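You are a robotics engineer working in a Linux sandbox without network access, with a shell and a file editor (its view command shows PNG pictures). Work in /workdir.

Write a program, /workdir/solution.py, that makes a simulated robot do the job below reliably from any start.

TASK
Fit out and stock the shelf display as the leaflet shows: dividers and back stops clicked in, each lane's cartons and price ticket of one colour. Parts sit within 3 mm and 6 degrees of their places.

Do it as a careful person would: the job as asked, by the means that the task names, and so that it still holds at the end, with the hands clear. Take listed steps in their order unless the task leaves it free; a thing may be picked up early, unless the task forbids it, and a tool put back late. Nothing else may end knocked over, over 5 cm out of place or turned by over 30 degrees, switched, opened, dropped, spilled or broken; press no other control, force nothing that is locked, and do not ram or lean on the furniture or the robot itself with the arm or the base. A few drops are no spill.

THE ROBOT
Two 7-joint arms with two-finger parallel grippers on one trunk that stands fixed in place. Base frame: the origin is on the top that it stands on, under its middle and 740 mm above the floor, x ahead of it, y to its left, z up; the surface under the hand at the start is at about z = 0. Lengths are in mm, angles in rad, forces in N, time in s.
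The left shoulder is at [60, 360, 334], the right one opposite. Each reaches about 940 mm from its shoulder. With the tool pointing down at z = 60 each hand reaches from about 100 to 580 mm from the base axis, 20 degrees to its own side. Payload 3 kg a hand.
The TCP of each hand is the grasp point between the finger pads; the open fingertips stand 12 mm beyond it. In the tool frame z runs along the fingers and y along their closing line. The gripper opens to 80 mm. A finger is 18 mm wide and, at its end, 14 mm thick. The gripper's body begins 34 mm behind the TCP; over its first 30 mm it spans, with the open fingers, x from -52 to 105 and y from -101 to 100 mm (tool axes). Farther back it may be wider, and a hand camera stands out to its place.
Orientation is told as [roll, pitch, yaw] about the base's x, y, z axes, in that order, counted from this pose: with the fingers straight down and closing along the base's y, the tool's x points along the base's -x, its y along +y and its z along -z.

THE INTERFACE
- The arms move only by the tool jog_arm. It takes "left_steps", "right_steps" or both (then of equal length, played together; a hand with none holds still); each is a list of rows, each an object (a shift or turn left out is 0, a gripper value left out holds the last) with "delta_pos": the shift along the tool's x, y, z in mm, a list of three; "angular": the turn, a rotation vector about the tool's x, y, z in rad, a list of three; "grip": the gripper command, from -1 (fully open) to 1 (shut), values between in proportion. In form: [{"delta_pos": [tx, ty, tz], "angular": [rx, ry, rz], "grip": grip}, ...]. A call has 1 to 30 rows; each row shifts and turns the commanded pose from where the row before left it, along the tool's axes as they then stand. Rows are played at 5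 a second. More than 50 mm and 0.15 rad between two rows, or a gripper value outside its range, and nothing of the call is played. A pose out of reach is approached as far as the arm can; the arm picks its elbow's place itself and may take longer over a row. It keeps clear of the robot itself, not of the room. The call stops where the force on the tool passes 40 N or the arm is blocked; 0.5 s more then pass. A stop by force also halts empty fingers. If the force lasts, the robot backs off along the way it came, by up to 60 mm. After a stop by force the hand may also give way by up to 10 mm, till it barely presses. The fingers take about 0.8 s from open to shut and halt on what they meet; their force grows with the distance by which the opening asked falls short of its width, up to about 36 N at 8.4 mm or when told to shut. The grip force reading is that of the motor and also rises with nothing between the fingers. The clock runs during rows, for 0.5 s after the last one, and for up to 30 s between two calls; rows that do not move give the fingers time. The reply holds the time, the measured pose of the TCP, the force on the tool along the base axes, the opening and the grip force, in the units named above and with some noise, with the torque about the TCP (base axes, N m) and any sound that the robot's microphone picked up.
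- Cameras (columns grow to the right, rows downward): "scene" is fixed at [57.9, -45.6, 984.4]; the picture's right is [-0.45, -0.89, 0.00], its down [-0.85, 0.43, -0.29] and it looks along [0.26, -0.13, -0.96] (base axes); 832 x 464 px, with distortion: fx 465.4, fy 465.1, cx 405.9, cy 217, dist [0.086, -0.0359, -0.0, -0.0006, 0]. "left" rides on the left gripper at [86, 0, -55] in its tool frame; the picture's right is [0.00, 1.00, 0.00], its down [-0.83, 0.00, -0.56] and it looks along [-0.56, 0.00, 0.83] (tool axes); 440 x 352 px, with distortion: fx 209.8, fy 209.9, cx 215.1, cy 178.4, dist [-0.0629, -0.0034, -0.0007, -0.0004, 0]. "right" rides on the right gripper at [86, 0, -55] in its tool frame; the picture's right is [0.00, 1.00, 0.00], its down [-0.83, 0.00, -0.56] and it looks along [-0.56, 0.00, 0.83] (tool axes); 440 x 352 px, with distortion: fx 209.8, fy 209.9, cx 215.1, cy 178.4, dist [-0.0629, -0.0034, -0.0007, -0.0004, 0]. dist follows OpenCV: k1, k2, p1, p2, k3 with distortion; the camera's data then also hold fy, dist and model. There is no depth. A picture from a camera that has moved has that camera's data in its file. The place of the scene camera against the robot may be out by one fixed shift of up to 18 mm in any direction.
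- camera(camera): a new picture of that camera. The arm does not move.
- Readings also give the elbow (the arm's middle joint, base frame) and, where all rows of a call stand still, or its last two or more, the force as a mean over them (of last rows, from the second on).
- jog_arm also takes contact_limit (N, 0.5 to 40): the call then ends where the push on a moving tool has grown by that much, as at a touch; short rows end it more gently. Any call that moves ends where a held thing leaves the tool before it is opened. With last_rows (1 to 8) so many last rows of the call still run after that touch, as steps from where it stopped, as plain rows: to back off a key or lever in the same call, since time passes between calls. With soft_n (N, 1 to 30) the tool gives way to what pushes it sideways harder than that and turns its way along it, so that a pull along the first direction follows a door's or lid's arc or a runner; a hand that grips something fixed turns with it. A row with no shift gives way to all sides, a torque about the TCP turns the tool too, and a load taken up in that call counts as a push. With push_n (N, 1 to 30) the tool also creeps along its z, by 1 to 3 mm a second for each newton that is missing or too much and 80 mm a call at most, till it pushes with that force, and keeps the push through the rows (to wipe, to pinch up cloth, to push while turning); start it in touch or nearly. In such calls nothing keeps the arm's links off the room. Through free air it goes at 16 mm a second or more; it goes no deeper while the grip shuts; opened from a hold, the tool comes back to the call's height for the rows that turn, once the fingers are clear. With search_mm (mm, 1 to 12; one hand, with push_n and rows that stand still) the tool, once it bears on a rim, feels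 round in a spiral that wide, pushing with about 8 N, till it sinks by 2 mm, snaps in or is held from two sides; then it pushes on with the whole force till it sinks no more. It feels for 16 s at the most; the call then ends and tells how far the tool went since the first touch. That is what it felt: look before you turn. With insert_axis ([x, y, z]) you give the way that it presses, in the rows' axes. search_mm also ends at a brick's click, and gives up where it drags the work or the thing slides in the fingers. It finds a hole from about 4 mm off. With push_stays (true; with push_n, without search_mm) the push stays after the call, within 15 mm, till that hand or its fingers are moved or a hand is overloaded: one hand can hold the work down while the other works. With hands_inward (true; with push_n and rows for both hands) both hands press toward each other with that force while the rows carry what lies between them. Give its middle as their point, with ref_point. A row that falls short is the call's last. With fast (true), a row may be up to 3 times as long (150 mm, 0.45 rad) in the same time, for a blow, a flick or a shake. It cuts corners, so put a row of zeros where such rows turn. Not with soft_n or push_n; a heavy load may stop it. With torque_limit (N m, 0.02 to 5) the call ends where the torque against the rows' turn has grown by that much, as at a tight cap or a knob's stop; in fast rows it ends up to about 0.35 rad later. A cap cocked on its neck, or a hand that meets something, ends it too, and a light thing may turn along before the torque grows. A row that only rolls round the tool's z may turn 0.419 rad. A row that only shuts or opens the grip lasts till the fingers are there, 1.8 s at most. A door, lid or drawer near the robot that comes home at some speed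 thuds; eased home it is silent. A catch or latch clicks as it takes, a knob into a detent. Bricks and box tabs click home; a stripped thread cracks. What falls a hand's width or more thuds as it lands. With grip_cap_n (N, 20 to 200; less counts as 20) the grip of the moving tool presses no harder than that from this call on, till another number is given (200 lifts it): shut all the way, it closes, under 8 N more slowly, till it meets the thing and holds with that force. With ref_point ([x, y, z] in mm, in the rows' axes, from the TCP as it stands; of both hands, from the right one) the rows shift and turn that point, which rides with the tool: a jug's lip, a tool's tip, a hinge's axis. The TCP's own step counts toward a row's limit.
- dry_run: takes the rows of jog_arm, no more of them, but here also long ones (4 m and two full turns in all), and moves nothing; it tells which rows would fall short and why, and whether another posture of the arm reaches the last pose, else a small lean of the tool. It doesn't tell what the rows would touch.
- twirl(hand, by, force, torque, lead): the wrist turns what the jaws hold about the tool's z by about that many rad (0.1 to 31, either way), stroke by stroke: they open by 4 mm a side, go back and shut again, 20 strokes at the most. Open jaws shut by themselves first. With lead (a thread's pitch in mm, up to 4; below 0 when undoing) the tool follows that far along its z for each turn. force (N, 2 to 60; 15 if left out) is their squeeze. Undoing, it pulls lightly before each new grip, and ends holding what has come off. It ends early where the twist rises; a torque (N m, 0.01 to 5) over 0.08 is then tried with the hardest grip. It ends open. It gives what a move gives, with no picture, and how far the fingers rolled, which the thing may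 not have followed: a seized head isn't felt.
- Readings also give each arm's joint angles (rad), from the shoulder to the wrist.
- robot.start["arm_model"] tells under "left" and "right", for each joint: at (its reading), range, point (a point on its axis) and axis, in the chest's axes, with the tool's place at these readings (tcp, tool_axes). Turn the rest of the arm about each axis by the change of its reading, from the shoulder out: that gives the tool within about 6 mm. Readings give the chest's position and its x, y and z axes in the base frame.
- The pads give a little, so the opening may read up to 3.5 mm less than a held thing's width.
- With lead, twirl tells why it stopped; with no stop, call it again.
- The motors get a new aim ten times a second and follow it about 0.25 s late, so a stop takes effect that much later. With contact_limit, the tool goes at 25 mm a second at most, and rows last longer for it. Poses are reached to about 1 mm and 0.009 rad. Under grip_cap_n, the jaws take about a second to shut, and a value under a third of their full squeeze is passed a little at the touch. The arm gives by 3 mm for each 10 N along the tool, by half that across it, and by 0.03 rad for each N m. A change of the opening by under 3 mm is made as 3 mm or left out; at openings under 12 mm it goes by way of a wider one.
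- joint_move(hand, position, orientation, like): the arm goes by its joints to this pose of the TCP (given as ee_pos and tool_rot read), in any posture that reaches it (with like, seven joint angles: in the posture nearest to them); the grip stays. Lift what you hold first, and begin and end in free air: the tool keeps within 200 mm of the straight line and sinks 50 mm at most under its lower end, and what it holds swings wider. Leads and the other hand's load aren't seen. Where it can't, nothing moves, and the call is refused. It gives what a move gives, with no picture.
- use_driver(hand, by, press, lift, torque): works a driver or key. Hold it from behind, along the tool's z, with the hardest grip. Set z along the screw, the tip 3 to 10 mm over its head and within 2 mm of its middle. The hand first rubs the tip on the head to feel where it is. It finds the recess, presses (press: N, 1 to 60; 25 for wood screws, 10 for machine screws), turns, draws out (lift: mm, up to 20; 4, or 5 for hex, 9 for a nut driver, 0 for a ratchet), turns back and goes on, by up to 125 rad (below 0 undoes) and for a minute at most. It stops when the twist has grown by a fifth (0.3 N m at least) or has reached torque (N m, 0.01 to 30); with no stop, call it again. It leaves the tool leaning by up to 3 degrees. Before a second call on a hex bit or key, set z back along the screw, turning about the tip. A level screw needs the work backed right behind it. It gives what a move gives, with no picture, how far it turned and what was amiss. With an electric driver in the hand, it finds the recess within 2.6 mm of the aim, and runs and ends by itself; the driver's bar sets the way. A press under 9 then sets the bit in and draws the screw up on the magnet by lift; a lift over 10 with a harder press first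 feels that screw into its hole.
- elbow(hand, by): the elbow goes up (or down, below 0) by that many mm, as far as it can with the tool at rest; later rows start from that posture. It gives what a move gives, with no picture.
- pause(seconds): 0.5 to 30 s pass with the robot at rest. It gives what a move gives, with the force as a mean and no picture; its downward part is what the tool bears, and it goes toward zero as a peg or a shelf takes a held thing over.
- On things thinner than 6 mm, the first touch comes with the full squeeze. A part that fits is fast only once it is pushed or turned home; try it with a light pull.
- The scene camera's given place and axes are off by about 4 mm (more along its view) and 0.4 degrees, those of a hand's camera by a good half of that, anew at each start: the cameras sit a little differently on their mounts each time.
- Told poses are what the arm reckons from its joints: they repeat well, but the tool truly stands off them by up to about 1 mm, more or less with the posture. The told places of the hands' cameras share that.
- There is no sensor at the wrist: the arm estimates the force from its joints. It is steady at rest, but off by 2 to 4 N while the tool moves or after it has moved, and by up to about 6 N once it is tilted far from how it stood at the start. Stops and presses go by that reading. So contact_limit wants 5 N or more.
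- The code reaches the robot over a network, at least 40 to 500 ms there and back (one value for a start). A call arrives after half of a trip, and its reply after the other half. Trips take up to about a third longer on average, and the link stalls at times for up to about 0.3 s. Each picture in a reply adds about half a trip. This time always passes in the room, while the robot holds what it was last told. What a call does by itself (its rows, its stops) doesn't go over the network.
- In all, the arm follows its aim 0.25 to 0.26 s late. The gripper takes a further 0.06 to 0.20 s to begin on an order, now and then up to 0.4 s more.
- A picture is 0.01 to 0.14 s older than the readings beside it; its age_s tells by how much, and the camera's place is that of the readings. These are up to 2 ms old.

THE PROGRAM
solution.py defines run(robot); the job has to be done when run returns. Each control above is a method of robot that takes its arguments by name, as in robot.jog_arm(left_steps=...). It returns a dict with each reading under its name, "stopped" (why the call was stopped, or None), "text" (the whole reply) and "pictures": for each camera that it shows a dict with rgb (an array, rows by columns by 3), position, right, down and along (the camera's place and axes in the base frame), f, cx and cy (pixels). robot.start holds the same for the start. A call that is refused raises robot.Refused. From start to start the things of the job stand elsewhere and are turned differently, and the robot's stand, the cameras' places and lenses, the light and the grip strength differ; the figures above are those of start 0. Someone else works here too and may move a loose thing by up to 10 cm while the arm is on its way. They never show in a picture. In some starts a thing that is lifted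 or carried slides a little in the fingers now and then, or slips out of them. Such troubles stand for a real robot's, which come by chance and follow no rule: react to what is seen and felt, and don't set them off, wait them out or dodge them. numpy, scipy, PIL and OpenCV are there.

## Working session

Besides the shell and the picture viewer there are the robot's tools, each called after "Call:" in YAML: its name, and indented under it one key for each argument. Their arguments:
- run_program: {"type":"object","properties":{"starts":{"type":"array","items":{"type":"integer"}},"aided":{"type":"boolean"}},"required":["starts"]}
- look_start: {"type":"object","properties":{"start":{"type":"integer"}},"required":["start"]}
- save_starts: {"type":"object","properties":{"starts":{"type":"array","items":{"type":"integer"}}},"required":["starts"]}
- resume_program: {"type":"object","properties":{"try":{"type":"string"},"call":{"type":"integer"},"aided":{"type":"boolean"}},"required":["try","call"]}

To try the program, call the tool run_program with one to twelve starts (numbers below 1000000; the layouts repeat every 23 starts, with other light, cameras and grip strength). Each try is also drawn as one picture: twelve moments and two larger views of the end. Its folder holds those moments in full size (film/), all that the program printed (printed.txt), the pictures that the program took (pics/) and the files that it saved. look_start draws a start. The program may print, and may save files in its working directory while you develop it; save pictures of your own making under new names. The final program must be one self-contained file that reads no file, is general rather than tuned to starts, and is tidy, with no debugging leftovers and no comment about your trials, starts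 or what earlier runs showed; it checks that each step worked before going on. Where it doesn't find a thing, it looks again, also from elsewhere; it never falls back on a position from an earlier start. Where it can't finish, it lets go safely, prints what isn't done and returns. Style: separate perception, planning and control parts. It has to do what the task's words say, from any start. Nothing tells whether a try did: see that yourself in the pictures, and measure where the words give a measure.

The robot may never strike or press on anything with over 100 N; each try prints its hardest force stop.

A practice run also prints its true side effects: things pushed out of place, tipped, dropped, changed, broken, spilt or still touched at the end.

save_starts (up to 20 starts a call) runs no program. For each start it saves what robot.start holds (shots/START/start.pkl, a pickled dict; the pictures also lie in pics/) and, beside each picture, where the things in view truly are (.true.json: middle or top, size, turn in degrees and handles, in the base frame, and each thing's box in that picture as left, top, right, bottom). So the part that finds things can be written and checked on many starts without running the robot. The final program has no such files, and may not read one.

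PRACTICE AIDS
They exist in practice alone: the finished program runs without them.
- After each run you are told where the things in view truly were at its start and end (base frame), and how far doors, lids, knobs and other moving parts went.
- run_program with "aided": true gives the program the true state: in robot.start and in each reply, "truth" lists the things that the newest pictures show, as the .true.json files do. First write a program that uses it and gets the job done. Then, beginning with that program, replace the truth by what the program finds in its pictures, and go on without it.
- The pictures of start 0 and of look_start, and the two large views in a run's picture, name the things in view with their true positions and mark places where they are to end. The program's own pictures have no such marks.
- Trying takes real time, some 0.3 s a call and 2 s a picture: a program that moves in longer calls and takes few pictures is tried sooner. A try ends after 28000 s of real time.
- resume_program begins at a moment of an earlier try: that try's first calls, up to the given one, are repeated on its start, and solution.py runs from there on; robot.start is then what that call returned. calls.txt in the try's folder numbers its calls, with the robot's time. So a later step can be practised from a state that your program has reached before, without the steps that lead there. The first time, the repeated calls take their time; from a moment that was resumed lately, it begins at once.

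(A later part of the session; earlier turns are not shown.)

View /tmp/v.png

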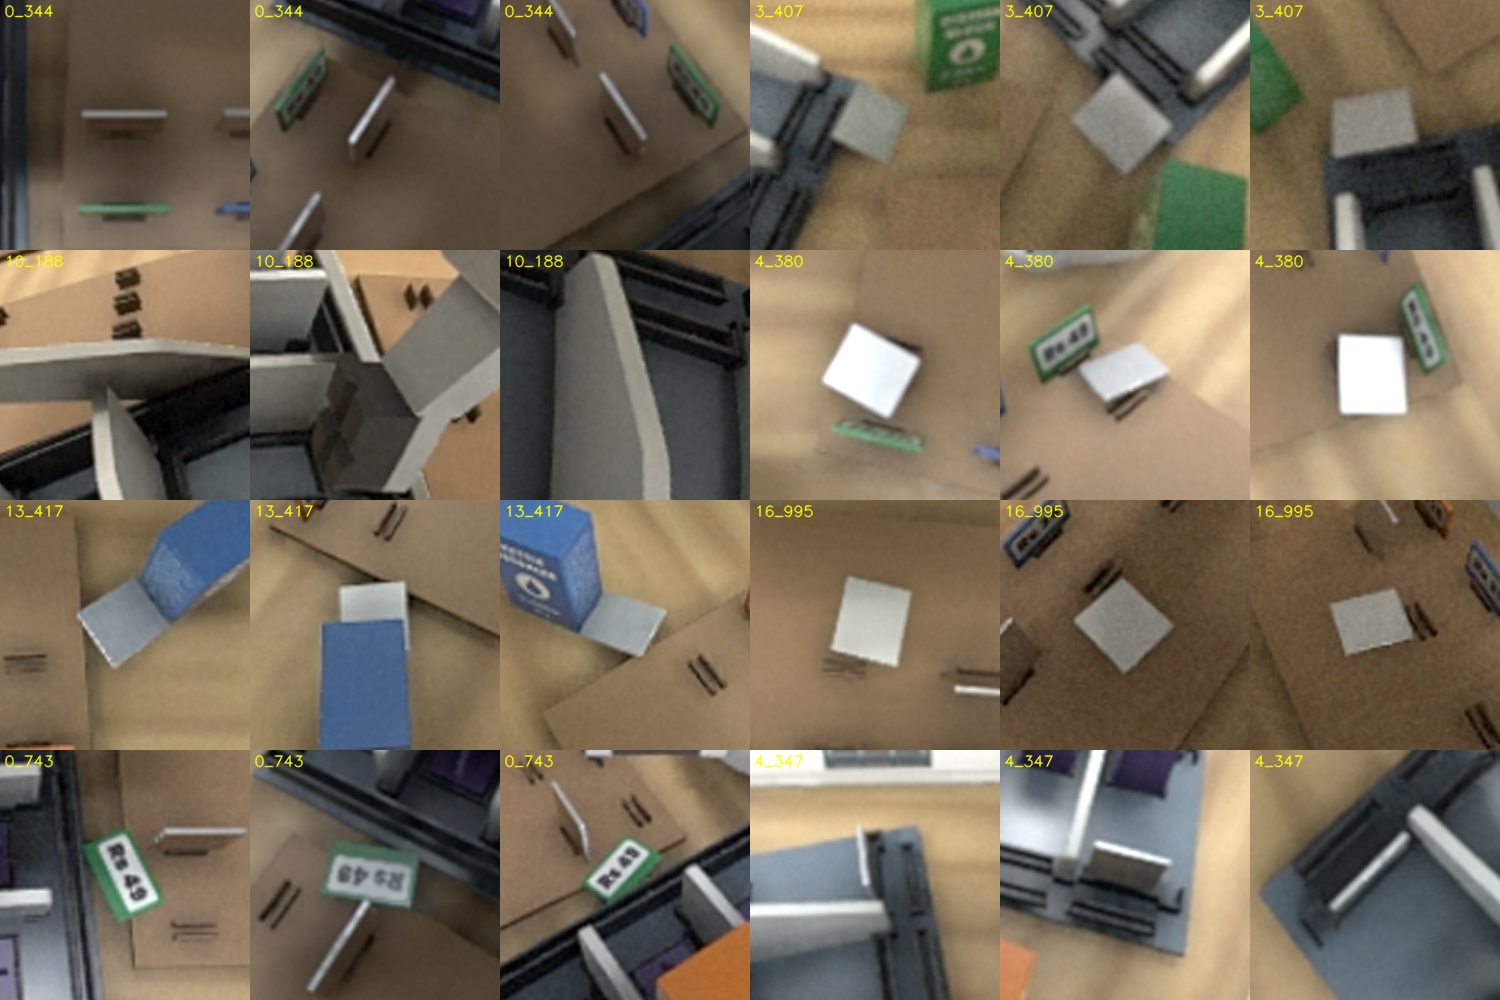

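```bash
cd /workdir; cat dev/sub.py; cp -r src /tmp/src_bak1; cat > /tmp/ed.py <<'EOF'
exec(open('dev/sub.py').read())
sub('e_finding.py','''def distinct(rated, kind, distance, angle):''','''def likely_spots(views, colour, ground):
    """Points over the ground, which is a mask on the map, that look this colour from all sides."""
    points = MAP_POINTS[::2, ::2, None] + np.arange(4, 80, 12)[:, None] * Z
    total, count = np.zeros(points.shape[:3], np.float32), 1.0
    for view in views:
        seen = view.shows(points) & ground[::2, ::2, None]
        votes = cv2.blur(view.votes(colour), (7, 7))
        total += seen * sampled(votes, view.pixels(points).reshape(len(points), -1, 2)).reshape(seen.shape)
        count += seen
    score, spots = total / count, []
    while len(spots) < 4 and score.max() > 0.3:
        spots.append(points[np.unravel_index(score.argmax(), score.shape)])
        score[np.linalg.norm((points - spots[-1])[..., :2], axis=-1) < 60] = 0
    return spots


def tumbled_poses(views, kind, colour, spot):
    """Rough poses near a spot, at any tilt, in which a part covers the most of its colour in the pictures."""
    def cover(middles, turns):
        points, normals = middles[:, None] + skin @ turns.transpose(0, 2, 1), areas @ turns.transpose(0, 2, 1)
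        return sum((np.maximum(normals @ unit(view.eye - spot), 0) * sampled(vote, view.pixels(points))).sum(1)
                   for view, vote in zip(views, votes))

    views = sorted((view for view in views if view.shows(spot[None])[0]), key=lambda view: np.linalg.norm(view.eye - spot))[:5]
    votes, rng = [view.votes(colour) for view in views], np.random.default_rng(0)
    skin, areas = kind.boxes.at(pose(-kind.middle)).skin(np.sqrt(kind.size.max()) * 1.3)
    middles = spot + rng.normal(0, kind.size.max() / 6, (1000, 3))
    turns = Rotation.from_quat(rng.normal(size=(1000, 4))).as_matrix()
    kept, brood = 20, 20
    best = np.argsort(-cover(middles, turns))[:kept]
    for stride in np.geomspace(9, 1, 14):
        steps = rng.normal(0, stride, (kept * brood, 6)) * (np.arange(kept * brood) % brood > 0)[:, None]
        middles = np.repeat(middles[best], brood, 0) + steps[:, :3] / 2
        turns = Rotation.from_rotvec(steps[:, 3:] / 30).as_matrix() @ np.repeat(turns[best], brood, 0)
        covered = cover(middles, turns)
        best = covered.reshape(kept, brood).argmax(1) + brood * np.arange(kept)
    rated = [(covered[k], pose(middles[k], turns[k]) @ pose(-kind.middle)) for k in best]
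    return [where for _, where in distinct(rated, kind, 8, 0.3)[:3]]


def distinct(rated, kind, distance, angle):''')
EOF
python3 /tmp/ed.py
cat > /tmp/a.py <<'EOF'
exec(open('/workdir/dev/load.py').read())
for n,k in [('3_407',0),('10_188',0),('4_380',0),('13_417',0),('16_995',0),('0_743',2),('4_347',0),('10_351',1),('10_307',0),('2_671',1),('4_890',1),('5_465',0),('13_669',0)]:
    W,V,p,odd,T=case('28_'+n); kind,c,tilt,yaw=odd[k]
    col=kind.colours[0] if len(kind.colours)==1 else [q.colour for q in W.lost if q.kind is kind][-1]
    t0=time.time()
    known=Boxes.joined(q.boxes() for q in W.parts if q.colour==col).grown(2)
    VV=[v.without(known) for v in V]
    ground=LEAFLET_BOXES.at(W.leaflet).distance(MAP_POINTS+30*Z).min(-1)>5
    sp=likely_spots(VV,col,ground); t1=time.time()
    print(n,kind.name,c,tilt,'spots',[s.round().tolist() for s in sp],'%.1f'%(t1-t0))
    for s in sp:
        for T in tumbled_poses(VV,kind,col,s):
            f=Fit(T,0,0)
            for _ in range(2): f=fit(kind.edges[col],kind.boxes,f.pose,V,(3,3,.1,3,.1,.1),ALL_MOVES,W.things())
            print('     d %.1f -> %.1f tilt %.0f -> %.0f m %.2f n %d a %.2f gap %.1f'%(np.linalg.norm(apply(T,kind.middle)-c),np.linalg.norm(apply(f.pose,kind.middle)-c),P(T)[4],P(f.pose)[4],f.match,f.seen,agreement(VV,kind,col,f.pose,W.things()),kind.boxes.at(f.pose).gap(W.things()+W.room()[:1])))
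    print('   t %.1f'%(time.time()-t1))
EOF
OMP_NUM_THREADS=1 python3 /tmp/a.py
```

```text
def sub(p,*pairs):
    p='/workdir/src/'+p if '/' not in p else p
    s=open(p).read()
    for a,b in zip(pairs[::2],pairs[1::2]):
        assert s.count(a)==1,(p,a,s.count(a))
        s=s.replace(a,b)
    open(p,'w').write(s)
3_407 fence [ 353. -184.    8.] 112 spots [[344.0, -188.0, 4.0], [184.0, -100.0, 4.0], [368.0, -508.0, 76.0], [400.0, -572.0, 28.0]] 0.3
     d 1.2 -> 1.2 tilt 82 -> 71 m 0.76 n 262 a 0.99 gap -0.6
     d 1.3 -> 1.3 tilt 96 -> 109 m 0.76 n 256 a 0.99 gap -0.4
     d 1.8 -> 4.6 tilt 83 -> 85 m 0.48 n 286 a 0.82 gap -2.0
     d 182.6 -> 180.0 tilt 81 -> 79 m 0.28 n 243 a 0.19 gap -7.6
     d 190.9 -> 190.0 tilt 146 -> 147 m 0.39 n 63 a 0.82 gap -30.3
     d 180.2 -> 177.8 tilt 86 -> 84 m 0.24 n 209 a 0.36 gap -8.1
     d 340.8 -> 340.1 tilt 60 -> 59 m 0.04 n 148 a 1.00 gap 65.5
     d 350.4 -> 349.7 tilt 49 -> 50 m 0.04 n 135 a 1.00 gap 65.1
     d 343.7 -> 343.7 tilt 121 -> 121 m 0.08 n 145 a 1.00 gap 63.2
     d 398.4 -> 398.9 tilt 129 -> 129 m 0.08 n 142 a 1.00 gap 23.4
     d 407.9 -> 407.8 tilt 49 -> 51 m 0.08 n 133 a 1.00 gap 11.9
     d 406.6 -> 407.1 tilt 63 -> 65 m 0.09 n 125 a 1.00 gap 14.9
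   t 2.1
10_188 divider [ 380. -161.   58.] 63 spots [[520.0, -204.0, 4.0], [552.0, -388.0, 52.0], [552.0, -148.0, 16.0], [664.0, -404.0, 76.0]] 0.3
     d 209.2 -> 207.2 tilt 112 -> 111 m 0.11 n 526 a 0.99 gap 1.1
     d 216.0 -> 215.6 tilt 69 -> 70 m 0.12 n 508 a 0.99 gap -7.5
     d 213.8 -> 215.3 tilt 112 -> 110 m 0.18 n 446 a 0.99 gap -3.7
     d 292.6 -> 293.6 tilt 62 -> 61 m 0.11 n 519 a 1.00 gap 30.0
     d 286.0 -> 286.7 tilt 120 -> 122 m 0.09 n 523 a 1.00 gap 30.0
     d 306.3 -> 306.1 tilt 59 -> 59 m 0.10 n 513 a 0.98 gap 30.0
     d 205.2 -> 203.4 tilt 99 -> 101 m 0.14 n 337 a 0.99 gap 7.6
     d 191.2 -> 188.6 tilt 76 -> 75 m 0.14 n 370 a 1.00 gap -9.8
     d 203.2 -> 199.9 tilt 68 -> 69 m 0.14 n 410 a 0.98 gap -6.2
     d 299.3 -> 299.2 tilt 82 -> 81 m 0.14 n 495 a 0.99 gap 25.4
     d 439.8 -> 439.7 tilt 94 -> 92 m 0.17 n 226 a 0.99 gap 31.6
     d 431.5 -> 431.9 tilt 90 -> 92 m 0.21 n 260 a 0.99 gap 35.5
   t 2.8
4_380 fence [ 180. -516.   14.] 103 spots [[168.0, -516.0, 4.0], [-112.0, -460.0, 4.0], [-104.0, -676.0, 4.0], [-96.0, -580.0, 4.0]] 0.3
     d 3.9 -> 1.7 tilt 92 -> 82 m 0.86 n 276 a 0.98 gap -2.6
     d 1.3 -> 1.5 tilt 88 -> 100 m 0.88 n 277 a 0.99 gap -2.0
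     d 4.2 -> 5.3 tilt 89 -> 90 m 0.46 n 264 a 0.86 gap -2.2
     d 298.9 -> 300.0 tilt 145 -> 145 m 0.17 n 197 a 0.87 gap 16.3
     d 296.2 -> 297.1 tilt 35 -> 36 m 0.13 n 209 a 0.87 gap 13.1
     d 304.7 -> 305.2 tilt 34 -> 34 m 0.13 n 198 a 0.87 gap 19.2
     d 355.7 -> 356.8 tilt 140 -> 140 m 0.19 n 183 a 0.87 gap 30.0
     d 354.6 -> 355.4 tilt 30 -> 30 m 0.12 n 184 a 0.87 gap 30.0
     d 339.5 -> 341.8 tilt 149 -> 148 m 0.14 n 190 a 0.85 gap 23.8
     d 308.3 -> 308.7 tilt 145 -> 144 m 0.11 n 185 a 0.84 gap 21.6
     d 294.7 -> 294.4 tilt 34 -> 35 m 0.11 n 197 a 0.83 gap 9.9
     d 296.4 -> 296.7 tilt 146 -> 146 m 0.14 n 192 a 0.84 gap 10.7
   t 1.5
13_417 fence [ 286. -548.    6.] 94 spots [[272.0, -548.0, 4.0], [280.0, -716.0, 4.0], [-120.0, -628.0, 4.0], [-120.0, -564.0, 4.0]] 0.3
     d 4.5 -> 1.1 tilt 79 -> 88 m 0.80 n 236 a 0.98 gap -2.3
     d 4.8 -> 2.1 tilt 103 -> 95 m 0.75 n 236 a 0.96 gap -2.8
     d 2.2 -> 3.6 tilt 91 -> 92 m 0.61 n 236 a 0.81 gap -1.0
     d 173.8 -> 170.0 tilt 61 -> 62 m 0.05 n 230 a 1.00 gap 5.7
     d 182.7 -> 179.5 tilt 61 -> 60 m 0.07 n 229 a 1.00 gap -13.6
     d 175.6 -> 170.3 tilt 120 -> 118 m 0.09 n 218 a 0.99 gap -8.8
     d 436.0 -> 435.9 tilt 131 -> 131 m 0.02 n 111 a 1.00 gap 30.0
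     d 434.8 -> 434.0 tilt 60 -> 59 m 0.08 n 136 a 1.00 gap 30.0
     d 420.1 -> 419.4 tilt 119 -> 119 m 0.15 n 133 a 1.00 gap 20.4
     d 422.3 -> 422.3 tilt 80 -> 80 m 0.06 n 177 a 1.00 gap 30.0
     d 419.0 -> 416.7 tilt 90 -> 91 m 0.19 n 178 a 1.00 gap 30.0
     d 413.3 -> 411.8 tilt 91 -> 87 m 0.26 n 208 a 1.00 gap 23.1
   t 1.6
16_995 fence [ 259. -327.   10.] 90 spots [[248.0, -332.0, 4.0], [184.0, -564.0, 40.0], [536.0, -292.0, 40.0], [-72.0, -220.0, 28.0]] 0.2
     d 4.0 -> 1.0 tilt 87 -> 91 m 0.92 n 294 a 1.00 gap 0.8
     d 2.5 -> 1.0 tilt 98 -> 90 m 0.91 n 288 a 1.00 gap 0.8
     d 0.2 -> 3.5 tilt 90 -> 90 m 0.43 n 312 a 0.78 gap 0.4
     d 270.1 -> 268.2 tilt 60 -> 62 m 0.11 n 130 a 0.95 gap 30.0
     d 267.9 -> 267.1 tilt 59 -> 60 m 0.05 n 111 a 1.00 gap 37.6
     d 265.3 -> 265.4 tilt 121 -> 121 m 0.04 n 111 a 1.00 gap 45.9
     d 291.0 -> 290.9 tilt 96 -> 93 m 0.57 n 73 a 0.71 gap -11.7
     d 291.2 -> 291.2 tilt 134 -> 134 m 0.33 n 115 a 0.43 gap -20.5
     d 297.5 -> 297.7 tilt 92 -> 92 m 0.36 n 121 a 0.60 gap -34.1
     d 368.0 -> 369.1 tilt 160 -> 160 m 0.32 n 106 a 0.88 gap 2.4
     d 349.5 -> 350.5 tilt 17 -> 16 m 0.23 n 108 a 0.86 gap 13.8
     d 357.7 -> 358.1 tilt 150 -> 150 m 0.34 n 108 a 0.86 gap 9.9
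   t 1.4
0_743 ticket [ 247. -289.    9.] 88 spots [[232.0, -284.0, 16.0], [496.0, -12.0, 76.0], [504.0, -180.0, 76.0], [560.0, 36.0, 28.0]] 0.3
     d 3.9 -> 1.5 tilt 84 -> 83 m 0.45 n 261 a 0.78 gap -1.8
     d 3.1 -> 1.8 tilt 98 -> 99 m 0.45 n 259 a 0.78 gap -2.1
     d 9.0 -> 6.6 tilt 66 -> 63 m 0.36 n 242 a 0.75 gap 0.4
     d 394.6 -> 395.1 tilt 61 -> 64 m 0.24 n 140 a 0.49 gap 38.4
     d 393.3 -> 393.4 tilt 76 -> 75 m 0.29 n 138 a 0.39 gap 34.0
     d 390.4 -> 390.5 tilt 48 -> 47 m 0.31 n 130 a 0.27 gap 45.3
     d 294.6 -> 294.3 tilt 126 -> 128 m 0.31 n 117 a 0.35 gap 22.1
     d 295.1 -> 293.8 tilt 79 -> 80 m 0.33 n 95 a 0.51 gap 32.6
     d 293.7 -> 294.2 tilt 52 -> 52 m 0.53 n 75 a 0.61 gap 44.7
     d 460.9 -> 461.9 tilt 58 -> 55 m 0.21 n 80 a 0.45 gap -4.1
     d 460.1 -> 459.4 tilt 78 -> 76 m 0.36 n 122 a 0.71 gap 5.1
     d 459.1 -> 459.3 tilt 94 -> 94 m 0.51 n 82 a 0.68 gap 9.1
   t 1.1
4_347 fence [ 436. -392.   26.] 1 spots [[528.0, -372.0, 28.0], [536.0, -452.0, 16.0], [352.0, -380.0, 4.0], [456.0, -308.0, 4.0]] 0.3
     d 114.4 -> 113.9 tilt 70 -> 69 m 0.27 n 226 a 0.95 gap 23.9
     d 119.9 -> 117.0 tilt 72 -> 70 m 0.25 n 221 a 0.97 gap 20.4
     d 119.2 -> 116.3 tilt 70 -> 69 m 0.24 n 203 a 0.93 gap 8.7
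     d 144.9 -> 149.1 tilt 117 -> 116 m 0.27 n 232 a 1.00 gap -18.0
     d 124.3 -> 125.6 tilt 66 -> 69 m 0.36 n 222 a 1.00 gap 3.3
     d 140.4 -> 142.7 tilt 67 -> 69 m 0.26 n 229 a 1.00 gap -9.4
     d 105.0 -> 105.0 tilt 107 -> 107 m 0.00 n 0 a 0.00 gap -32.1
     d 105.7 -> 105.7 tilt 67 -> 67 m 0.00 n 0 a 0.00 gap -33.5
     d 97.4 -> 97.4 tilt 71 -> 71 m 0.00 n 0 a 0.00 gap -24.4
     d 71.7 -> 73.0 tilt 62 -> 66 m 0.34 n 124 a 0.77 gap -19.1
     d 68.6 -> 71.4 tilt 116 -> 112 m 0.46 n 123 a 0.72 gap -20.0
     d 78.6 -> 77.1 tilt 115 -> 115 m 0.45 n 69 a 0.92 gap -25.7
   t 1.6
10_351 back stop [ 500. -332.   32.] 46 spots [[520.0, -324.0, 16.0], [776.0, 212.0, 16.0]] 0.3
     d 30.4 -> 31.1 tilt 133 -> 129 m 0.27 n 459 a 0.72 gap -26.6
     d 23.2 -> 22.7 tilt 156 -> 160 m 0.29 n 369 a 0.68 gap -23.4
     d 35.8 -> 35.8 tilt 21 -> 22 m 0.37 n 380 a 0.76 gap -11.2
     d 625.9 -> 625.9 tilt 105 -> 105 m 0.00 n 0 a 0.00 gap 27.9
     d 616.6 -> 616.6 tilt 108 -> 108 m 0.00 n 0 a 0.00 gap 30.0
     d 646.8 -> 646.6 tilt 136 -> 135 m 0.31 n 9 a 0.00 gap 2.6
   t 1.1
10_307 divider [ 332. -134.   22.] 38 spots [[520.0, -228.0, 76.0], [520.0, -380.0, 4.0], [520.0, -164.0, 28.0], [544.0, -692.0, 76.0]] 0.3
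     d 270.6 -> 266.6 tilt 63 -> 66 m 0.13 n 334 a 1.00 gap 19.9
     d 273.4 -> 273.3 tilt 119 -> 120 m 0.12 n 372 a 1.00 gap 13.6
     d 273.1 -> 276.3 tilt 61 -> 61 m 0.10 n 389 a 0.98 gap 43.5
     d 321.2 -> 321.2 tilt 85 -> 85 m 0.21 n 489 a 0.91 gap 13.8
     d 335.1 -> 332.3 tilt 86 -> 85 m 0.12 n 458 a 0.93 gap -16.7
     d 323.3 -> 319.7 tilt 94 -> 95 m 0.24 n 477 a 1.00 gap 21.2
     d 235.6 -> 235.1 tilt 109 -> 110 m 0.18 n 362 a 1.00 gap -8.1
     d 225.4 -> 221.3 tilt 112 -> 111 m 0.19 n 362 a 0.98 gap 16.9
     d 221.5 -> 216.4 tilt 72 -> 76 m 0.14 n 345 a 1.00 gap -13.3
     d 645.1 -> 645.0 tilt 130 -> 131 m 0.03 n 195 a 1.00 gap 50.4
     d 600.1 -> 600.0 tilt 138 -> 140 m 0.02 n 208 a 1.00 gap 50.8
     d 654.0 -> 653.8 tilt 55 -> 55 m 0.01 n 150 a 1.00 gap 54.5
   t 3.1
2_671 carton [441.  71.  22.] 86 spots [[424.0, 60.0, 28.0], [776.0, -300.0, 4.0], [760.0, -124.0, 16.0], [272.0, 228.0, 4.0]] 0.2
     d 5.4 -> 0.8 tilt 78 -> 86 m 0.65 n 464 a 0.99 gap 0.1
     d 5.4 -> 0.7 tilt 100 -> 94 m 0.65 n 464 a 0.99 gap 0.1
     d 5.5 -> 0.8 tilt 83 -> 86 m 0.65 n 464 a 0.99 gap 0.1
     d 518.8 -> 519.3 tilt 119 -> 122 m 0.23 n 142 a 0.30 gap -64.9
     d 517.6 -> 517.4 tilt 29 -> 28 m 0.20 n 161 a 0.17 gap -57.2
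     d 500.4 -> 499.1 tilt 52 -> 50 m 0.28 n 203 a 0.15 gap -56.6
     d 399.3 -> 398.0 tilt 52 -> 51 m 0.43 n 194 a 0.25 gap -56.2
     d 390.7 -> 389.5 tilt 102 -> 99 m 0.33 n 161 a 0.23 gap -46.5
     d 374.7 -> 374.8 tilt 6 -> 7 m 0.32 n 106 a 0.17 gap -13.6
     d 213.2 -> 215.6 tilt 125 -> 123 m 0.41 n 104 a -0.94 gap -48.6
     d 205.7 -> 206.6 tilt 101 -> 101 m 0.41 n 121 a -0.93 gap -41.0
     d 217.9 -> 217.8 tilt 97 -> 95 m 0.30 n 124 a -0.95 gap -37.2
   t 2.0
4_890 ticket [ 139. -519.   24.] 38 spots [[120.0, -516.0, 4.0], [160.0, -564.0, 64.0], [576.0, 540.0, 4.0], [544.0, 428.0, 28.0]] 0.1
     d 58.3 -> 58.1 tilt 126 -> 126 m 0.31 n 55 a 1.00 gap -38.0
     d 32.3 -> 32.3 tilt 61 -> 62 m 0.35 n 33 a 1.00 gap -17.8
     d 36.2 -> 36.0 tilt 129 -> 129 m 0.38 n 57 a 1.00 gap -20.7
     d 39.8 -> 39.7 tilt 60 -> 59 m 0.37 n 76 a 0.79 gap 29.7
     d 40.0 -> 40.0 tilt 123 -> 124 m 0.36 n 76 a 0.79 gap 28.3
     d 40.2 -> 39.5 tilt 66 -> 66 m 0.47 n 96 a 0.88 gap 20.4
     d 1139.7 -> 1139.7 tilt 6 -> 6 m 0.00 n 0 a 0.00 gap -0.1
     d 1149.5 -> 1149.5 tilt 43 -> 43 m 0.00 n 0 a 0.00 gap -10.8
     d 1145.0 -> 1145.0 tilt 156 -> 156 m 0.00 n 0 a 0.00 gap -7.6
     d 1046.2 -> 1046.2 tilt 92 -> 92 m 0.00 n 0 a 0.00 gap 14.8
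     d 1049.9 -> 1049.9 tilt 32 -> 32 m 0.00 n 0 a 0.00 gap 17.7
     d 1039.5 -> 1039.5 tilt 151 -> 151 m 0.00 n 0 a 0.00 gap 23.7
   t 0.4
5_465 carton [ 338. -583.   17.] 90 spots [[304.0, -596.0, 4.0], [360.0, -572.0, 4.0], [-120.0, -516.0, 76.0], [-120.0, -452.0, 4.0]] 0.3
     d 5.7 -> 0.6 tilt 90 -> 90 m 0.80 n 469 a 0.98 gap 0.3
     d 3.2 -> 0.7 tilt 85 -> 90 m 0.80 n 469 a 0.98 gap 0.3
     d 5.3 -> 2.5 tilt 101 -> 95 m 0.37 n 585 a 0.89 gap -18.6
     d 2.5 -> 0.8 tilt 88 -> 90 m 0.80 n 469 a 0.98 gap 0.3
     d 3.1 -> 0.6 tilt 88 -> 90 m 0.80 n 469 a 0.98 gap 0.2
     d 3.2 -> 0.7 tilt 104 -> 90 m 0.80 n 469 a 0.98 gap 0.1
     d 476.9 -> 476.0 tilt 56 -> 55 m 0.16 n 195 a 0.99 gap 12.0
     d 454.0 -> 453.1 tilt 129 -> 129 m 0.15 n 173 a 0.99 gap 3.1
     d 472.4 -> 472.4 tilt 67 -> 65 m 0.12 n 151 a 0.99 gap 4.9
     d 517.1 -> 516.0 tilt 104 -> 102 m 0.21 n 184 a 0.99 gap 30.1
     d 499.2 -> 498.8 tilt 126 -> 126 m 0.11 n 169 a 1.00 gap 30.0
     d 511.9 -> 510.9 tilt 110 -> 106 m 0.23 n 181 a 1.00 gap 30.0
   t 2.4
13_669 carton [ 254. -104.   47.] 0 spots [[240.0, -100.0, 52.0], [568.0, -92.0, 4.0], [776.0, 140.0, 52.0], [832.0, 172.0, 28.0]] 0.3
     d 11.4 -> 9.9 tilt 136 -> 138 m 0.25 n 215 a 0.67 gap -14.1
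     d 12.0 -> 11.6 tilt 114 -> 114 m 0.30 n 184 a 0.67 gap -23.5
     d 8.0 -> 7.5 tilt 73 -> 74 m 0.34 n 183 a 0.65 gap -16.3
     d 320.2 -> 320.8 tilt 137 -> 138 m 0.14 n 155 a -0.28 gap -57.2
     d 328.4 -> 328.3 tilt 44 -> 45 m 0.20 n 148 a -0.23 gap -50.4
     d 319.0 -> 318.9 tilt 133 -> 131 m 0.08 n 274 a -0.49 gap -68.6
     d 584.8 -> 584.1 tilt 163 -> 164 m 0.79 n 31 a 0.29 gap 22.6
     d 613.9 -> 613.2 tilt 86 -> 89 m 0.52 n 49 a 0.39 gap 20.6
     d 580.9 -> 580.0 tilt 28 -> 26 m 0.48 n 60 a 0.27 gap 18.2
     d 656.0 -> 655.5 tilt 161 -> 160 m 0.78 n 31 a 0.35 gap -11.4
     d 659.5 -> 658.6 tilt 17 -> 20 m 0.52 n 66 a 0.33 gap -9.9
     d 635.0 -> 634.3 tilt 20 -> 22 m 0.79 n 31 a 0.34 gap -0.0
   t 1.4
```

```bash
cd /workdir; grep -n "FOOT_ROOM\|TRUNK" src/*.py | cut -c1-170; cat > /tmp/a.py <<'EOF'
exec(open('/workdir/dev/load.py').read())
ims=[]
for n,k,col in [('10_351',1,'purple'),('10_307',0,'white'),('10_188',0,'white')]:
    W,V,p,odd,T=case('28_'+n)
    for v in V[:3]:
        r=50 if col=='purple' else 100
        ims.append(cropat(v,odd[k][1],r=r,sc=125/r,text=n))
        u=copy.copy(v); u.rgb=np.repeat(((v.votes(col)+1)*95).astype(np.uint8)[...,None],3,2); ims.append(cropat(u,odd[k][1],r=r,sc=125/r))
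save(ims,6)
EOF
python3 /tmp/a.py
```

```text
src/b_robot.py:35:TRUNK = (Boxes.spanning((-70, 77, -30, 30, 0, 106), (-45, 45, -45, 45, 0, 118))
src/b_robot.py:39:FOOT_ROOM = TRUNK + Boxes.joined(
src/e_zwatch.py:117:        known += (LEAFLET_BOXES.at(place.leaflet) + BASE_BULK.at(place.base) + FOOT_ROOM).grown(15.0)
src/f_motion.py:18:        self.obstacles = obstacles + TRUNK
src/f_motion.py:23:        is_wall = np.append(obstacles.half[:, 2] > TALLEST, np.zeros(len(TRUNK)))
src/g_grasps.py:165:        self.fine = self.room + place.things([part]) + FOOT_ROOM
src/g_grasps.py:167:        self.snug = (self.room + place.things([part] + beside) + FOOT_ROOM
src/g_routes.py:180:    around = place.room()[1:] + place.things([part], fine=False) + FOOT_ROOM
src/g_tasks.py:104:        around = LEAFLET_BOXES.at(place.leaflet) + TRUNK
```

View /tmp/v.png

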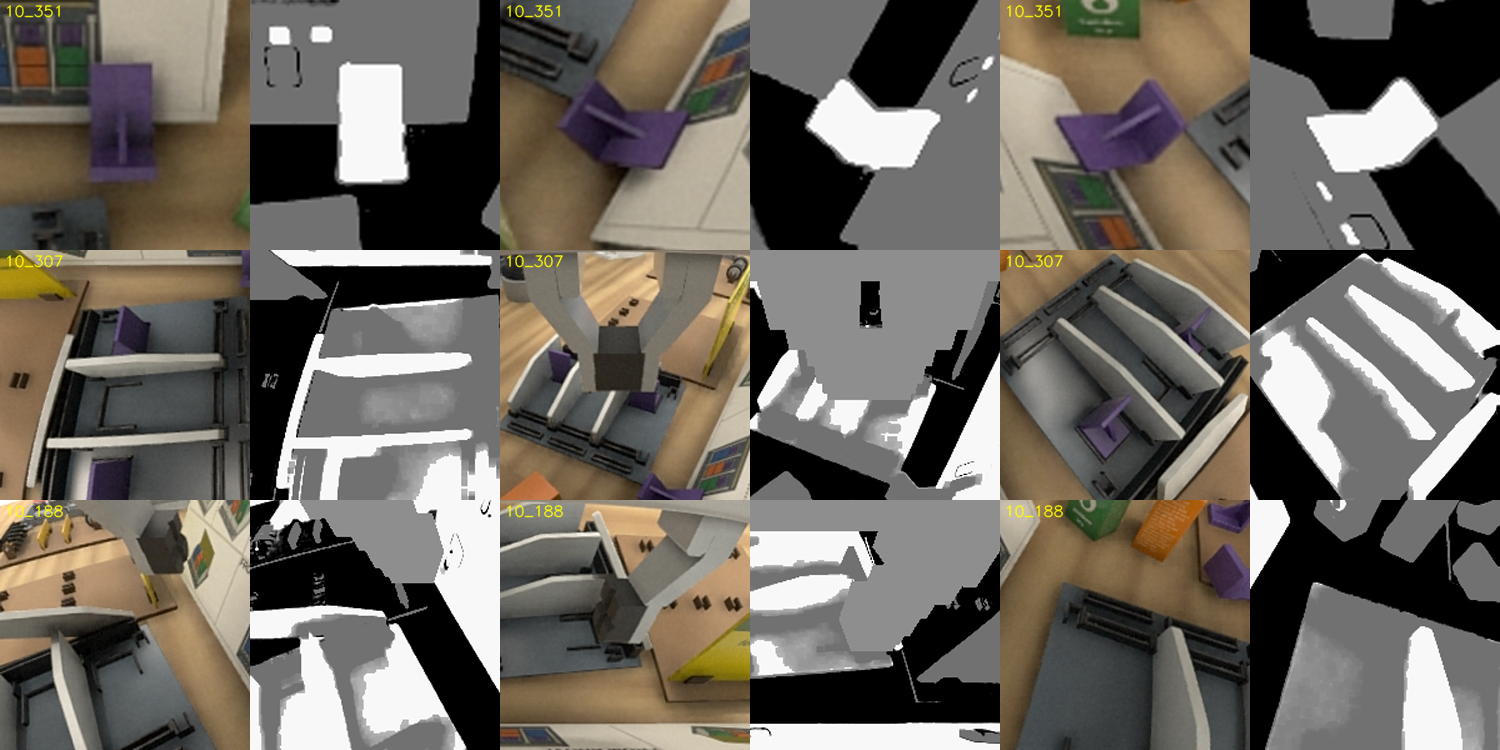

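```bash
cd /workdir; for d in runs/0*; do if [ -f $d/trace.txt ] && ! grep -q "DROP" $d/trace.txt; then n=$(grep -c "CARRY" $d/trace.txt); echo "$(basename $d | sed 's/_start/\//') c$n $(grep -E "slipped" $d/trace.txt | sed -E 's/^ *([0-9]+).*SETBACK the (.*) slipped.*/\1:\2/' | tr '\n' ',')"; fi; done | tr '\n' ';'; echo; for s in 0 1 2 3 4 5 10 13 14 16; do echo "28/$s $(grep -E 'DROP|slipped' runs/028_start$s/trace.txt | awk '/slipped/ && d {d=0; next} {d=/DROP/; if(!d) print}' | sed -E 's/^ *([0-9]+).*SETBACK the (.*) slipped.*/\1:\2/' | tr '\n' ',')"; done
```

```text
021/0 c33 ;021/1 c37 ;021/2 c48 655:orange carton,;021/5 c48 562:orange carton,701:orange carton,;022/0 c26 ;022/1 c22 ;022/2 c25 171:back stop,622:blue carton,997:header,;022/3 c27 ;022/4 c21 ;022/5 c25 ;022/6 c25 ;022/7 c23 ;022/8 c24 216:back stop,;022/9 c20 ;023/22 c0 ;023/9 c1 ;024/22 c0 ;025/11 c24 ;025/12 c24 40:divider,699:blue carton,762:orange carton,;025/15 c28 574:blue carton,;025/17 c21 ;025/18 c21 ;025/19 c24 ;025/20 c23 ;025/22 c24 ;025/6 c22 ;025/7 c25 ;025/8 c27 376:fence,652:orange carton,;025/9 c24 ;029/4 c0 ;030/4 c0 ;
28/0 
28/1 
28/2 172:back stop,661:green carton,779:orange carton,
28/3 
28/4 
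28/5 457:blue carton,552:orange carton,581:orange carton,975:green ticket,
28/10 
28/13 
28/14 677:orange carton,
28/16 
```

```bash
cd /workdir; cat > /tmp/ed.py <<'EOF'
exec(open('dev/sub.py').read())
s=open('src/e_finding.py').read()
a=s.index('def likely_spots'); b=s.index('def distinct(')
s=s[:a]+'''def likely_spots(views, colour, ground):
    """Points over the ground, which is a mask on the map, that look this colour from all sides."""
    points = MAP_POINTS[::2, ::2, None] + np.arange(4, 100, 12)[:, None] * Z
    total, count = np.zeros(points.shape[:3]), np.ones(points.shape[:3])
    over = points[ground[::2, ::2]]
    for view in views:
        seen = view.shows(over)
        total[ground[::2, ::2]] += seen * sampled(view.votes(colour), view.pixels(over))
        count[ground[::2, ::2]] += seen
    score, spots = gaussian_filter(np.maximum(total / count, 0) ** 3, 1.0), []
    while len(spots) < 3 and score.max() > 0.02:
        spots.append(points[np.unravel_index(score.argmax(), score.shape)])
        score[np.linalg.norm((points - spots[-1])[..., :2], axis=-1) < 60] = 0
    return spots


def tumbled_poses(views, kind, colour, spot, solid):
    """Rough poses near a spot, at any tilt, in which a part covers the most of its colour and keeps out of the solid."""
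    def cover(middles, turns):
        points, normals = middles[:, None] + skin @ turns.transpose(0, 2, 1), areas @ turns.transpose(0, 2, 1)
        shown = sum(np.maximum(normals @ unit(view.eye - spot), 0) * sampled(vote, view.pixels(points))
                    for view, vote in zip(views, votes))
        return shown.sum(1) - len(views) * ramp(solid.distance(points).min(-1), -1, -6) @ np.linalg.norm(areas, axis=1)

    views = sorted(views, key=lambda view: (not view.shows(spot[None])[0], np.linalg.norm(view.eye - spot)))[:4]
    votes, rng, size = [view.votes(colour) for view in views], np.random.default_rng(0), kind.size.max()
    solid = solid[np.argsort(solid.distance(spot))[:12]]
    skin, areas = kind.boxes.at(pose(-kind.middle)).skin(1.3 * np.sqrt(size))
    middles, turns = spot + rng.normal(0, size / 6, (1000, 3)), Rotation.from_quat(rng.normal(size=(1000, 4))).as_matrix()
    kept, brood = 25, 16
    best = np.argsort(-cover(middles, turns))[:kept]
    for stride in np.geomspace(10, 1, 16):
        steps = rng.normal(0, stride, (kept * brood, 6)) * (np.arange(kept * brood) % brood > 0)[:, None]
        middles = np.repeat(middles[best], brood, 0) + steps[:, :3] / 2
        turns = Rotation.from_rotvec(steps[:, 3:] / 30).as_matrix() @ np.repeat(turns[best], brood, 0)
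        covered = cover(middles, turns)
        best = covered.reshape(kept, brood).argmax(1) + brood * np.arange(kept)
    rated = [(covered[k], pose(middles[k], turns[k]) @ pose(-kind.middle)) for k in best]
    return [where for _, where in distinct(rated, kind, 8, 0.3)[:4]]


'''+s[b:]
open('src/e_finding.py','w').write(s)
sub('a_geometry.py','from scipy.spatial.transform','from scipy.ndimage import gaussian_filter\nfrom scipy.spatial.transform')
sub('d_models.py','''LEAFLET_EDGES, LEAFLET_BOXES = leaflet_model()
''','''LEAFLET_EDGES, LEAFLET_BOXES = leaflet_model()
LEAFLET_TILES = Boxes.spanning(*[(x, x + 54, y, y + 62, -6, 0) for x in range(-216, 216, 54)
                                 for y in range(-8, 300, 62)]).at(LEAFLET_SHEET)
''')
sub('e_workplace.py','''    def note(self, part, where, seat=None):
        part.pose, part.seat = where, seat
''','''    def note(self, part, where, seat=None):
        part.pose, part.seat = where, seat
''','''    def is_open_ground(self, point):
        """Whether a part of the kit could be at this spot."""
        spot = np.array([point[0], point[1], 30.0])
        return (self.floor_at(point) is not None and point[1] < self.left() + 100
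                and LEAFLET_BOXES.at(self.leaflet).distance(spot).min() > 5)
''','''    def is_open_ground(self, points):
        """For each point, whether a part of the kit could be at that spot."""
        x, y = points[..., 0], points[..., 1]
        return ((BENCH_FRONT < x) & (x < self.ahead) & (self.right < y) & (y < self.left() + 100)
                & (LEAFLET_BOXES.at(self.leaflet).distance(points * (1, 1, 0) + 30 * Z).min(-1) > 5))

    def supports(self, part, fine=True):
        """All that a part could rest on."""
        return self.room()[:1] + LEAFLET_BOXES.at(self.leaflet) + self.things([part], fine)

    def could_rest(self, part, where):
        """Whether a part at this pose would neither float nor be sunk in something."""
        return abs(part.kind.boxes.at(where).gap(self.supports(part))) < 4.5

    def sockets(self, kind):
        """The poses of the empty seats and clips for a kind of part."""
        poses = ([self.base @ seat.pose for seat in SEATS if seat.kind is kind]
                 + [where @ stand for board, where in self.boards.items() for other, stand in board.stands if other is kind])
        return [where for where in poses
                if all(misplacement(kind, where, part.pose)[0] > 15 for part in self.parts if part.kind is kind)]
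''')
s=open('src/e_zwatch.py').read()
a=s.index('    def locate(self'); b=s.index('    def _settled')
s=s[:a]+'''    def locate(self, part, views, doubt, free=False):
        """Fits a part near its known pose; only a `free` fit changes its height and its tilt."""
        kind, where, others = part.kind, part.pose, self.place.things([part])
        doubts = (doubt, doubt, 2 * doubt / kind.size[:2].max(), min(doubt, 4.0), *[min(doubt / 35, 0.12)] * 2)
        count = 6 if free else 3
        for _ in range(4 if free else 1):
            found = fit(part.edges, kind.boxes, where, views, doubts[:count], ALL_MOVES[:count], others)
            where, is_steady = found.pose, not differ(kind, where, found.pose, 1.0, 0.03)
            if is_steady:
                break
        where = right_way_up(views, part, where, others)
        tint = 0.0 if part.colour == "white" else agreement(views, kind, part.colour, where, others)
        return Sighting(where, found.match, found.seen, tint)

    def review(self, part, views, doubt=1.5):
        """A sighting of a part as it is thought to rest, unless it is seen much better in some other way."""
        near, far = self.locate(part, views, doubt), self.locate(part, views, 5.0, free=True)
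        return far if far.is_above(near.match + 0.15) and self.place.could_rest(part, far.pose) else near

'''+s[b:]
a=s.index('        sightings = {part: self.review'); b=s.index('def right_way_up')
s=s[:a]+'''        sightings = {part: self.review(part, views, 1.5 if part.seat else 6.0)
                     for part in place.parts if is_near(part.middle(), point, 90.0)}
        for part, found in sightings.items():
            if found.is_above(0.45):
                self._accept(part, found.pose)
        doubtful = {part: found for part, found in sightings.items()
                    if found.is_gone() or found.is_below(0.45) and not part.seat and part.colour != "white"}
        unseen = [part for part in place.parts if (part.kind, part.colour) in FREE_STANDING and not part.seat
                  and not (part in sightings and sightings[part].seen >= ENOUGH_EDGES)]
        for part in self._search(views, doubtful, unseen):
            if part in doubtful and doubtful[part].is_gone() and doubtful[part].is_below(0.15):
                place.lose(part)

    def _accept(self, part, where):
        """Notes a part where it is seen. One that needs no click and sits right in an open seat counts as seated."""
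        place = self.place
        if part.seat and not has_strayed(part.kind, part.pose, where):
            return
        place.note(part, self._settled(part.kind, where))
        for seat in place.open_seats(SEATS):
            if part in place.candidates(seat) and not (part.kind.clicks or has_strayed(part.kind, place.base @ seat.pose, where)):
                place.note(part, place.base @ seat.pose, seat)

    def _search(self, views, doubtful, unseen):
        """Looks for lost, doubtful and unseen parts wherever no other is known; returns those that were not found."""
        place, sought = self.place, self.place.lost + list(doubtful) + unseen
        for kind, colour in sorted({(part.kind, part.colour) for part in sought}, key=lambda one: (-one[0].size.sum(), one[1])):
            owners = [part for part in sought if (part.kind, part.colour) == (kind, colour)]
            may_have_fallen = any(part not in unseen for part in owners)
            for score, where in Watch(place.without(doubtful))._strangers(views, kind, colour, may_have_fallen)[:len(owners)]:
                part = min(owners, key=lambda one: misplacement(kind, one.pose, where)[0] + 500 * (one in unseen))
                to_beat = 1.3 * doubtful[part].match * doubtful[part].tint if part in doubtful else 0.0
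                if score > max(to_beat, FOUND * (1 + (part in unseen))):
                    owners.remove(part)
                    sought.remove(part)
                    self._accept(part, where)
        return sought

    def _strangers(self, views, kind, colour, may_have_fallen):
        """Scores and poses of the parts of a kind that the pictures show besides the known ones, the surest first."""
        place, rated = self.place, []
        alike = Boxes.joined(part.boxes() for part in place.parts if part.colour == colour).grown(2.0)
        masked = [view.without(alike + LEAFLET_TILES.at(place.leaflet) if colour == "white" else alike) for view in views]
        guesses = [where for _, where in find_loose(masked, kind, colour, kind.rests, place.floor_at, place.things())[:4]]
        tumbled = []
        if may_have_fallen:
            guesses += place.sockets(kind)
            solid = place.supports(BASE) + BASE.plate.at(place.base)
            tumbled = [where for spot in likely_spots(masked, colour, place.is_open_ground(MAP_POINTS))
                       for where in tumbled_poses(masked, kind, colour, spot, solid)]
        sightings = ([self.review(Part(kind, colour, where), views, 3.0) for where in guesses]
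                     + [self.locate(Part(kind, colour, where), views, 4.0, free=True) for where in tumbled])
        for found in sightings:
            part = Part(kind, colour, found.pose)
            DEBUG.append((kind, colour, found, agreement(masked, kind, colour, found.pose, place.things()), part.boxes().gap(place.supports(part)), place.is_open_ground(part.middle())))
            if found.seen >= ENOUGH_EDGES and place.is_open_ground(part.middle()) and place.could_rest(part, found.pose):
                tint = agreement(masked, kind, colour, found.pose, place.things())
                rated.append((found.match * tint if colour != "white" else found.match - 0.35, found.pose))
        return separate(rated, kind)


DEBUG = []


'''+s[b:]
s=s.replace('''def has_strayed(part, where, is_rough=False):
    """Whether a part that is seen at this pose has left its place; one that is still in its socket is right."""
    return differ(part.kind, part.pose, where, *((4.2, 0.14) if part.kind.rim or is_rough else (2.7, 0.09)))''','''def has_strayed(kind, home, where, is_rough=False):
    """Whether a part that is seen at this pose has left its place; one that stands straight in its socket is right."""
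    return differ(kind, home, where, *((4.2, 0.14) if kind.rim or is_rough else (2.7, 0.09)))''')
open('src/e_zwatch.py','w').write(s)
sub('k_handler.py','has_strayed(part, found.pose, is_rough=True)','has_strayed(part.kind, part.pose, found.pose, True)')
sub('e_finding.py','''    kept = []
    for score, where in sorted(rated, key=lambda entry: -entry[0]):
        if kind.boxes.at(where).gap(Boxes.joined(kind.boxes.at(other) for _, other in kept)) > -2:
            kept.append((score, where))
    return kept
''','''    return separate(rated, kind)
''','''def misplacement(kind, a, b):''','''def separate(rated, kind):
    """The best of the rated poses, leaving out those at which the part would overlap a better one."""
    kept = []
    for score, where in sorted(rated, key=lambda entry: -entry[0]):
        if kind.boxes.at(where).gap(Boxes.joined(kind.boxes.at(other) for _, other in kept)) > -2:
            kept.append((score, where))
    return kept


def misplacement(kind, a, b):''')
EOF
python3 /tmp/ed.py
cat > dev/evalcases.py <<'EOF'
exec(open('/workdir/dev/load.py').read())
import os
names=sorted((os.path.basename(f)[:-4] for f in glob.glob('/workdir/dev/cases/*.pkl')),key=lambda n:[int(x) for x in n.split('_')])
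if len(sys.argv)>2: names=[n for n in names if n in sys.argv[2:] or n[3:] in sys.argv[2:]]
out={}
for n in names[int(sys.argv[1])::2]:
    W,V,p,odd,T=case(n)
    if not V: continue
    DEBUG=[]; before={q:(q.pose,q.seat,q in W.lost) for q in W.parts+W.lost}
    t0=time.process_time(); Watch(W).update(V,p); dt=time.process_time()-t0
    def td(kind,where):
        c=[(np.linalg.norm(apply(where,kind.middle)-t['centre']),t['tilt']) for t in T if TN[kind.name] in t['name']]
        return min(c or [(999,0)])
    ch=[]
    for q,o in before.items():
        if q in W.lost: ch.append(f"{q.name}:{'still ' if o[2] else 'NEW '}lost")
        elif o[2] or q.seat is not o[1] or differ(q.kind,q.pose,o[0],3,.1):
            d,ti=td(q.kind,q.pose); ch.append(f"{q.name}:{'found' if o[2] else 'UNSEAT' if o[1] and not q.seat else 'moved'}{'+seat' if q.seat else ''} d{d:.0f} t{P(q.pose)[4]:.0f}/{ti}")
    left=[f'{k.name}@{ti}' for k,c,ti,_ in odd if min([np.linalg.norm(q.middle()-c) for q in W.parts if q.kind is k] or [999])>6]
    out[n]=dict(line=f"{n[3:]} v{len(V)} {dt:.0f}s {'; '.join(ch)} {'LEFT '+' '.join(left) if left else ''}",
       dbg=[(k.name,c,f.match,f.seen,a,g,bool(o),*td(k,f.pose),P(f.pose)) for k,c,f,a,g,o in DEBUG])
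pickle.dump(out,open(f'/tmp/ev{sys.argv[1]}.pkl','wb'))
EOF
cat > dev/ev.sh <<'EOF'
#!/bin/bash
cd /workdir; export OMP_NUM_THREADS=1
python3 dev/evalcases.py 0 "$@" & (sleep 1; python3 dev/evalcases.py 1 "$@"); wait
python3 - <<'E'
import pickle
o={**pickle.load(open('/tmp/ev0.pkl','rb')),**pickle.load(open('/tmp/ev1.pkl','rb'))}
for n in sorted(o,key=lambda n:[int(x) for x in n.split('_')]): print(o[n]['line'].replace('back stop','stop'))
E
EOF
chmod +x dev/ev.sh; grep -n "is_open_ground" src/*.py | cut -c1-120; time dev/ev.sh $(awk '$2<=3 && $2>0 {print $1}' /tmp/cases.txt) > /tmp/ev.txt; wc /tmp/ev.txt
```

```text
src/e_workplace.py:139:    def is_open_ground(self, points):
src/e_zwatch.py:124:                if (size > 700 and is_near(spot, point) and place.is_open_ground(spot)
src/e_zwatch.py:184:            tumbled = [where for spot in likely_spots(masked, colour, place.is_open_ground(MAP_POINT
src/e_zwatch.py:190:            DEBUG.append((kind, colour, found, agreement(masked, kind, colour, found.pose, place.thi
src/e_zwatch.py:191:            if found.seen >= ENOUGH_EDGES and place.is_open_ground(part.middle()) and place.could_re
Still running in the background as job /tmp/bash_jobs.1000/0af1c4e1b879 (pid 3969).
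```

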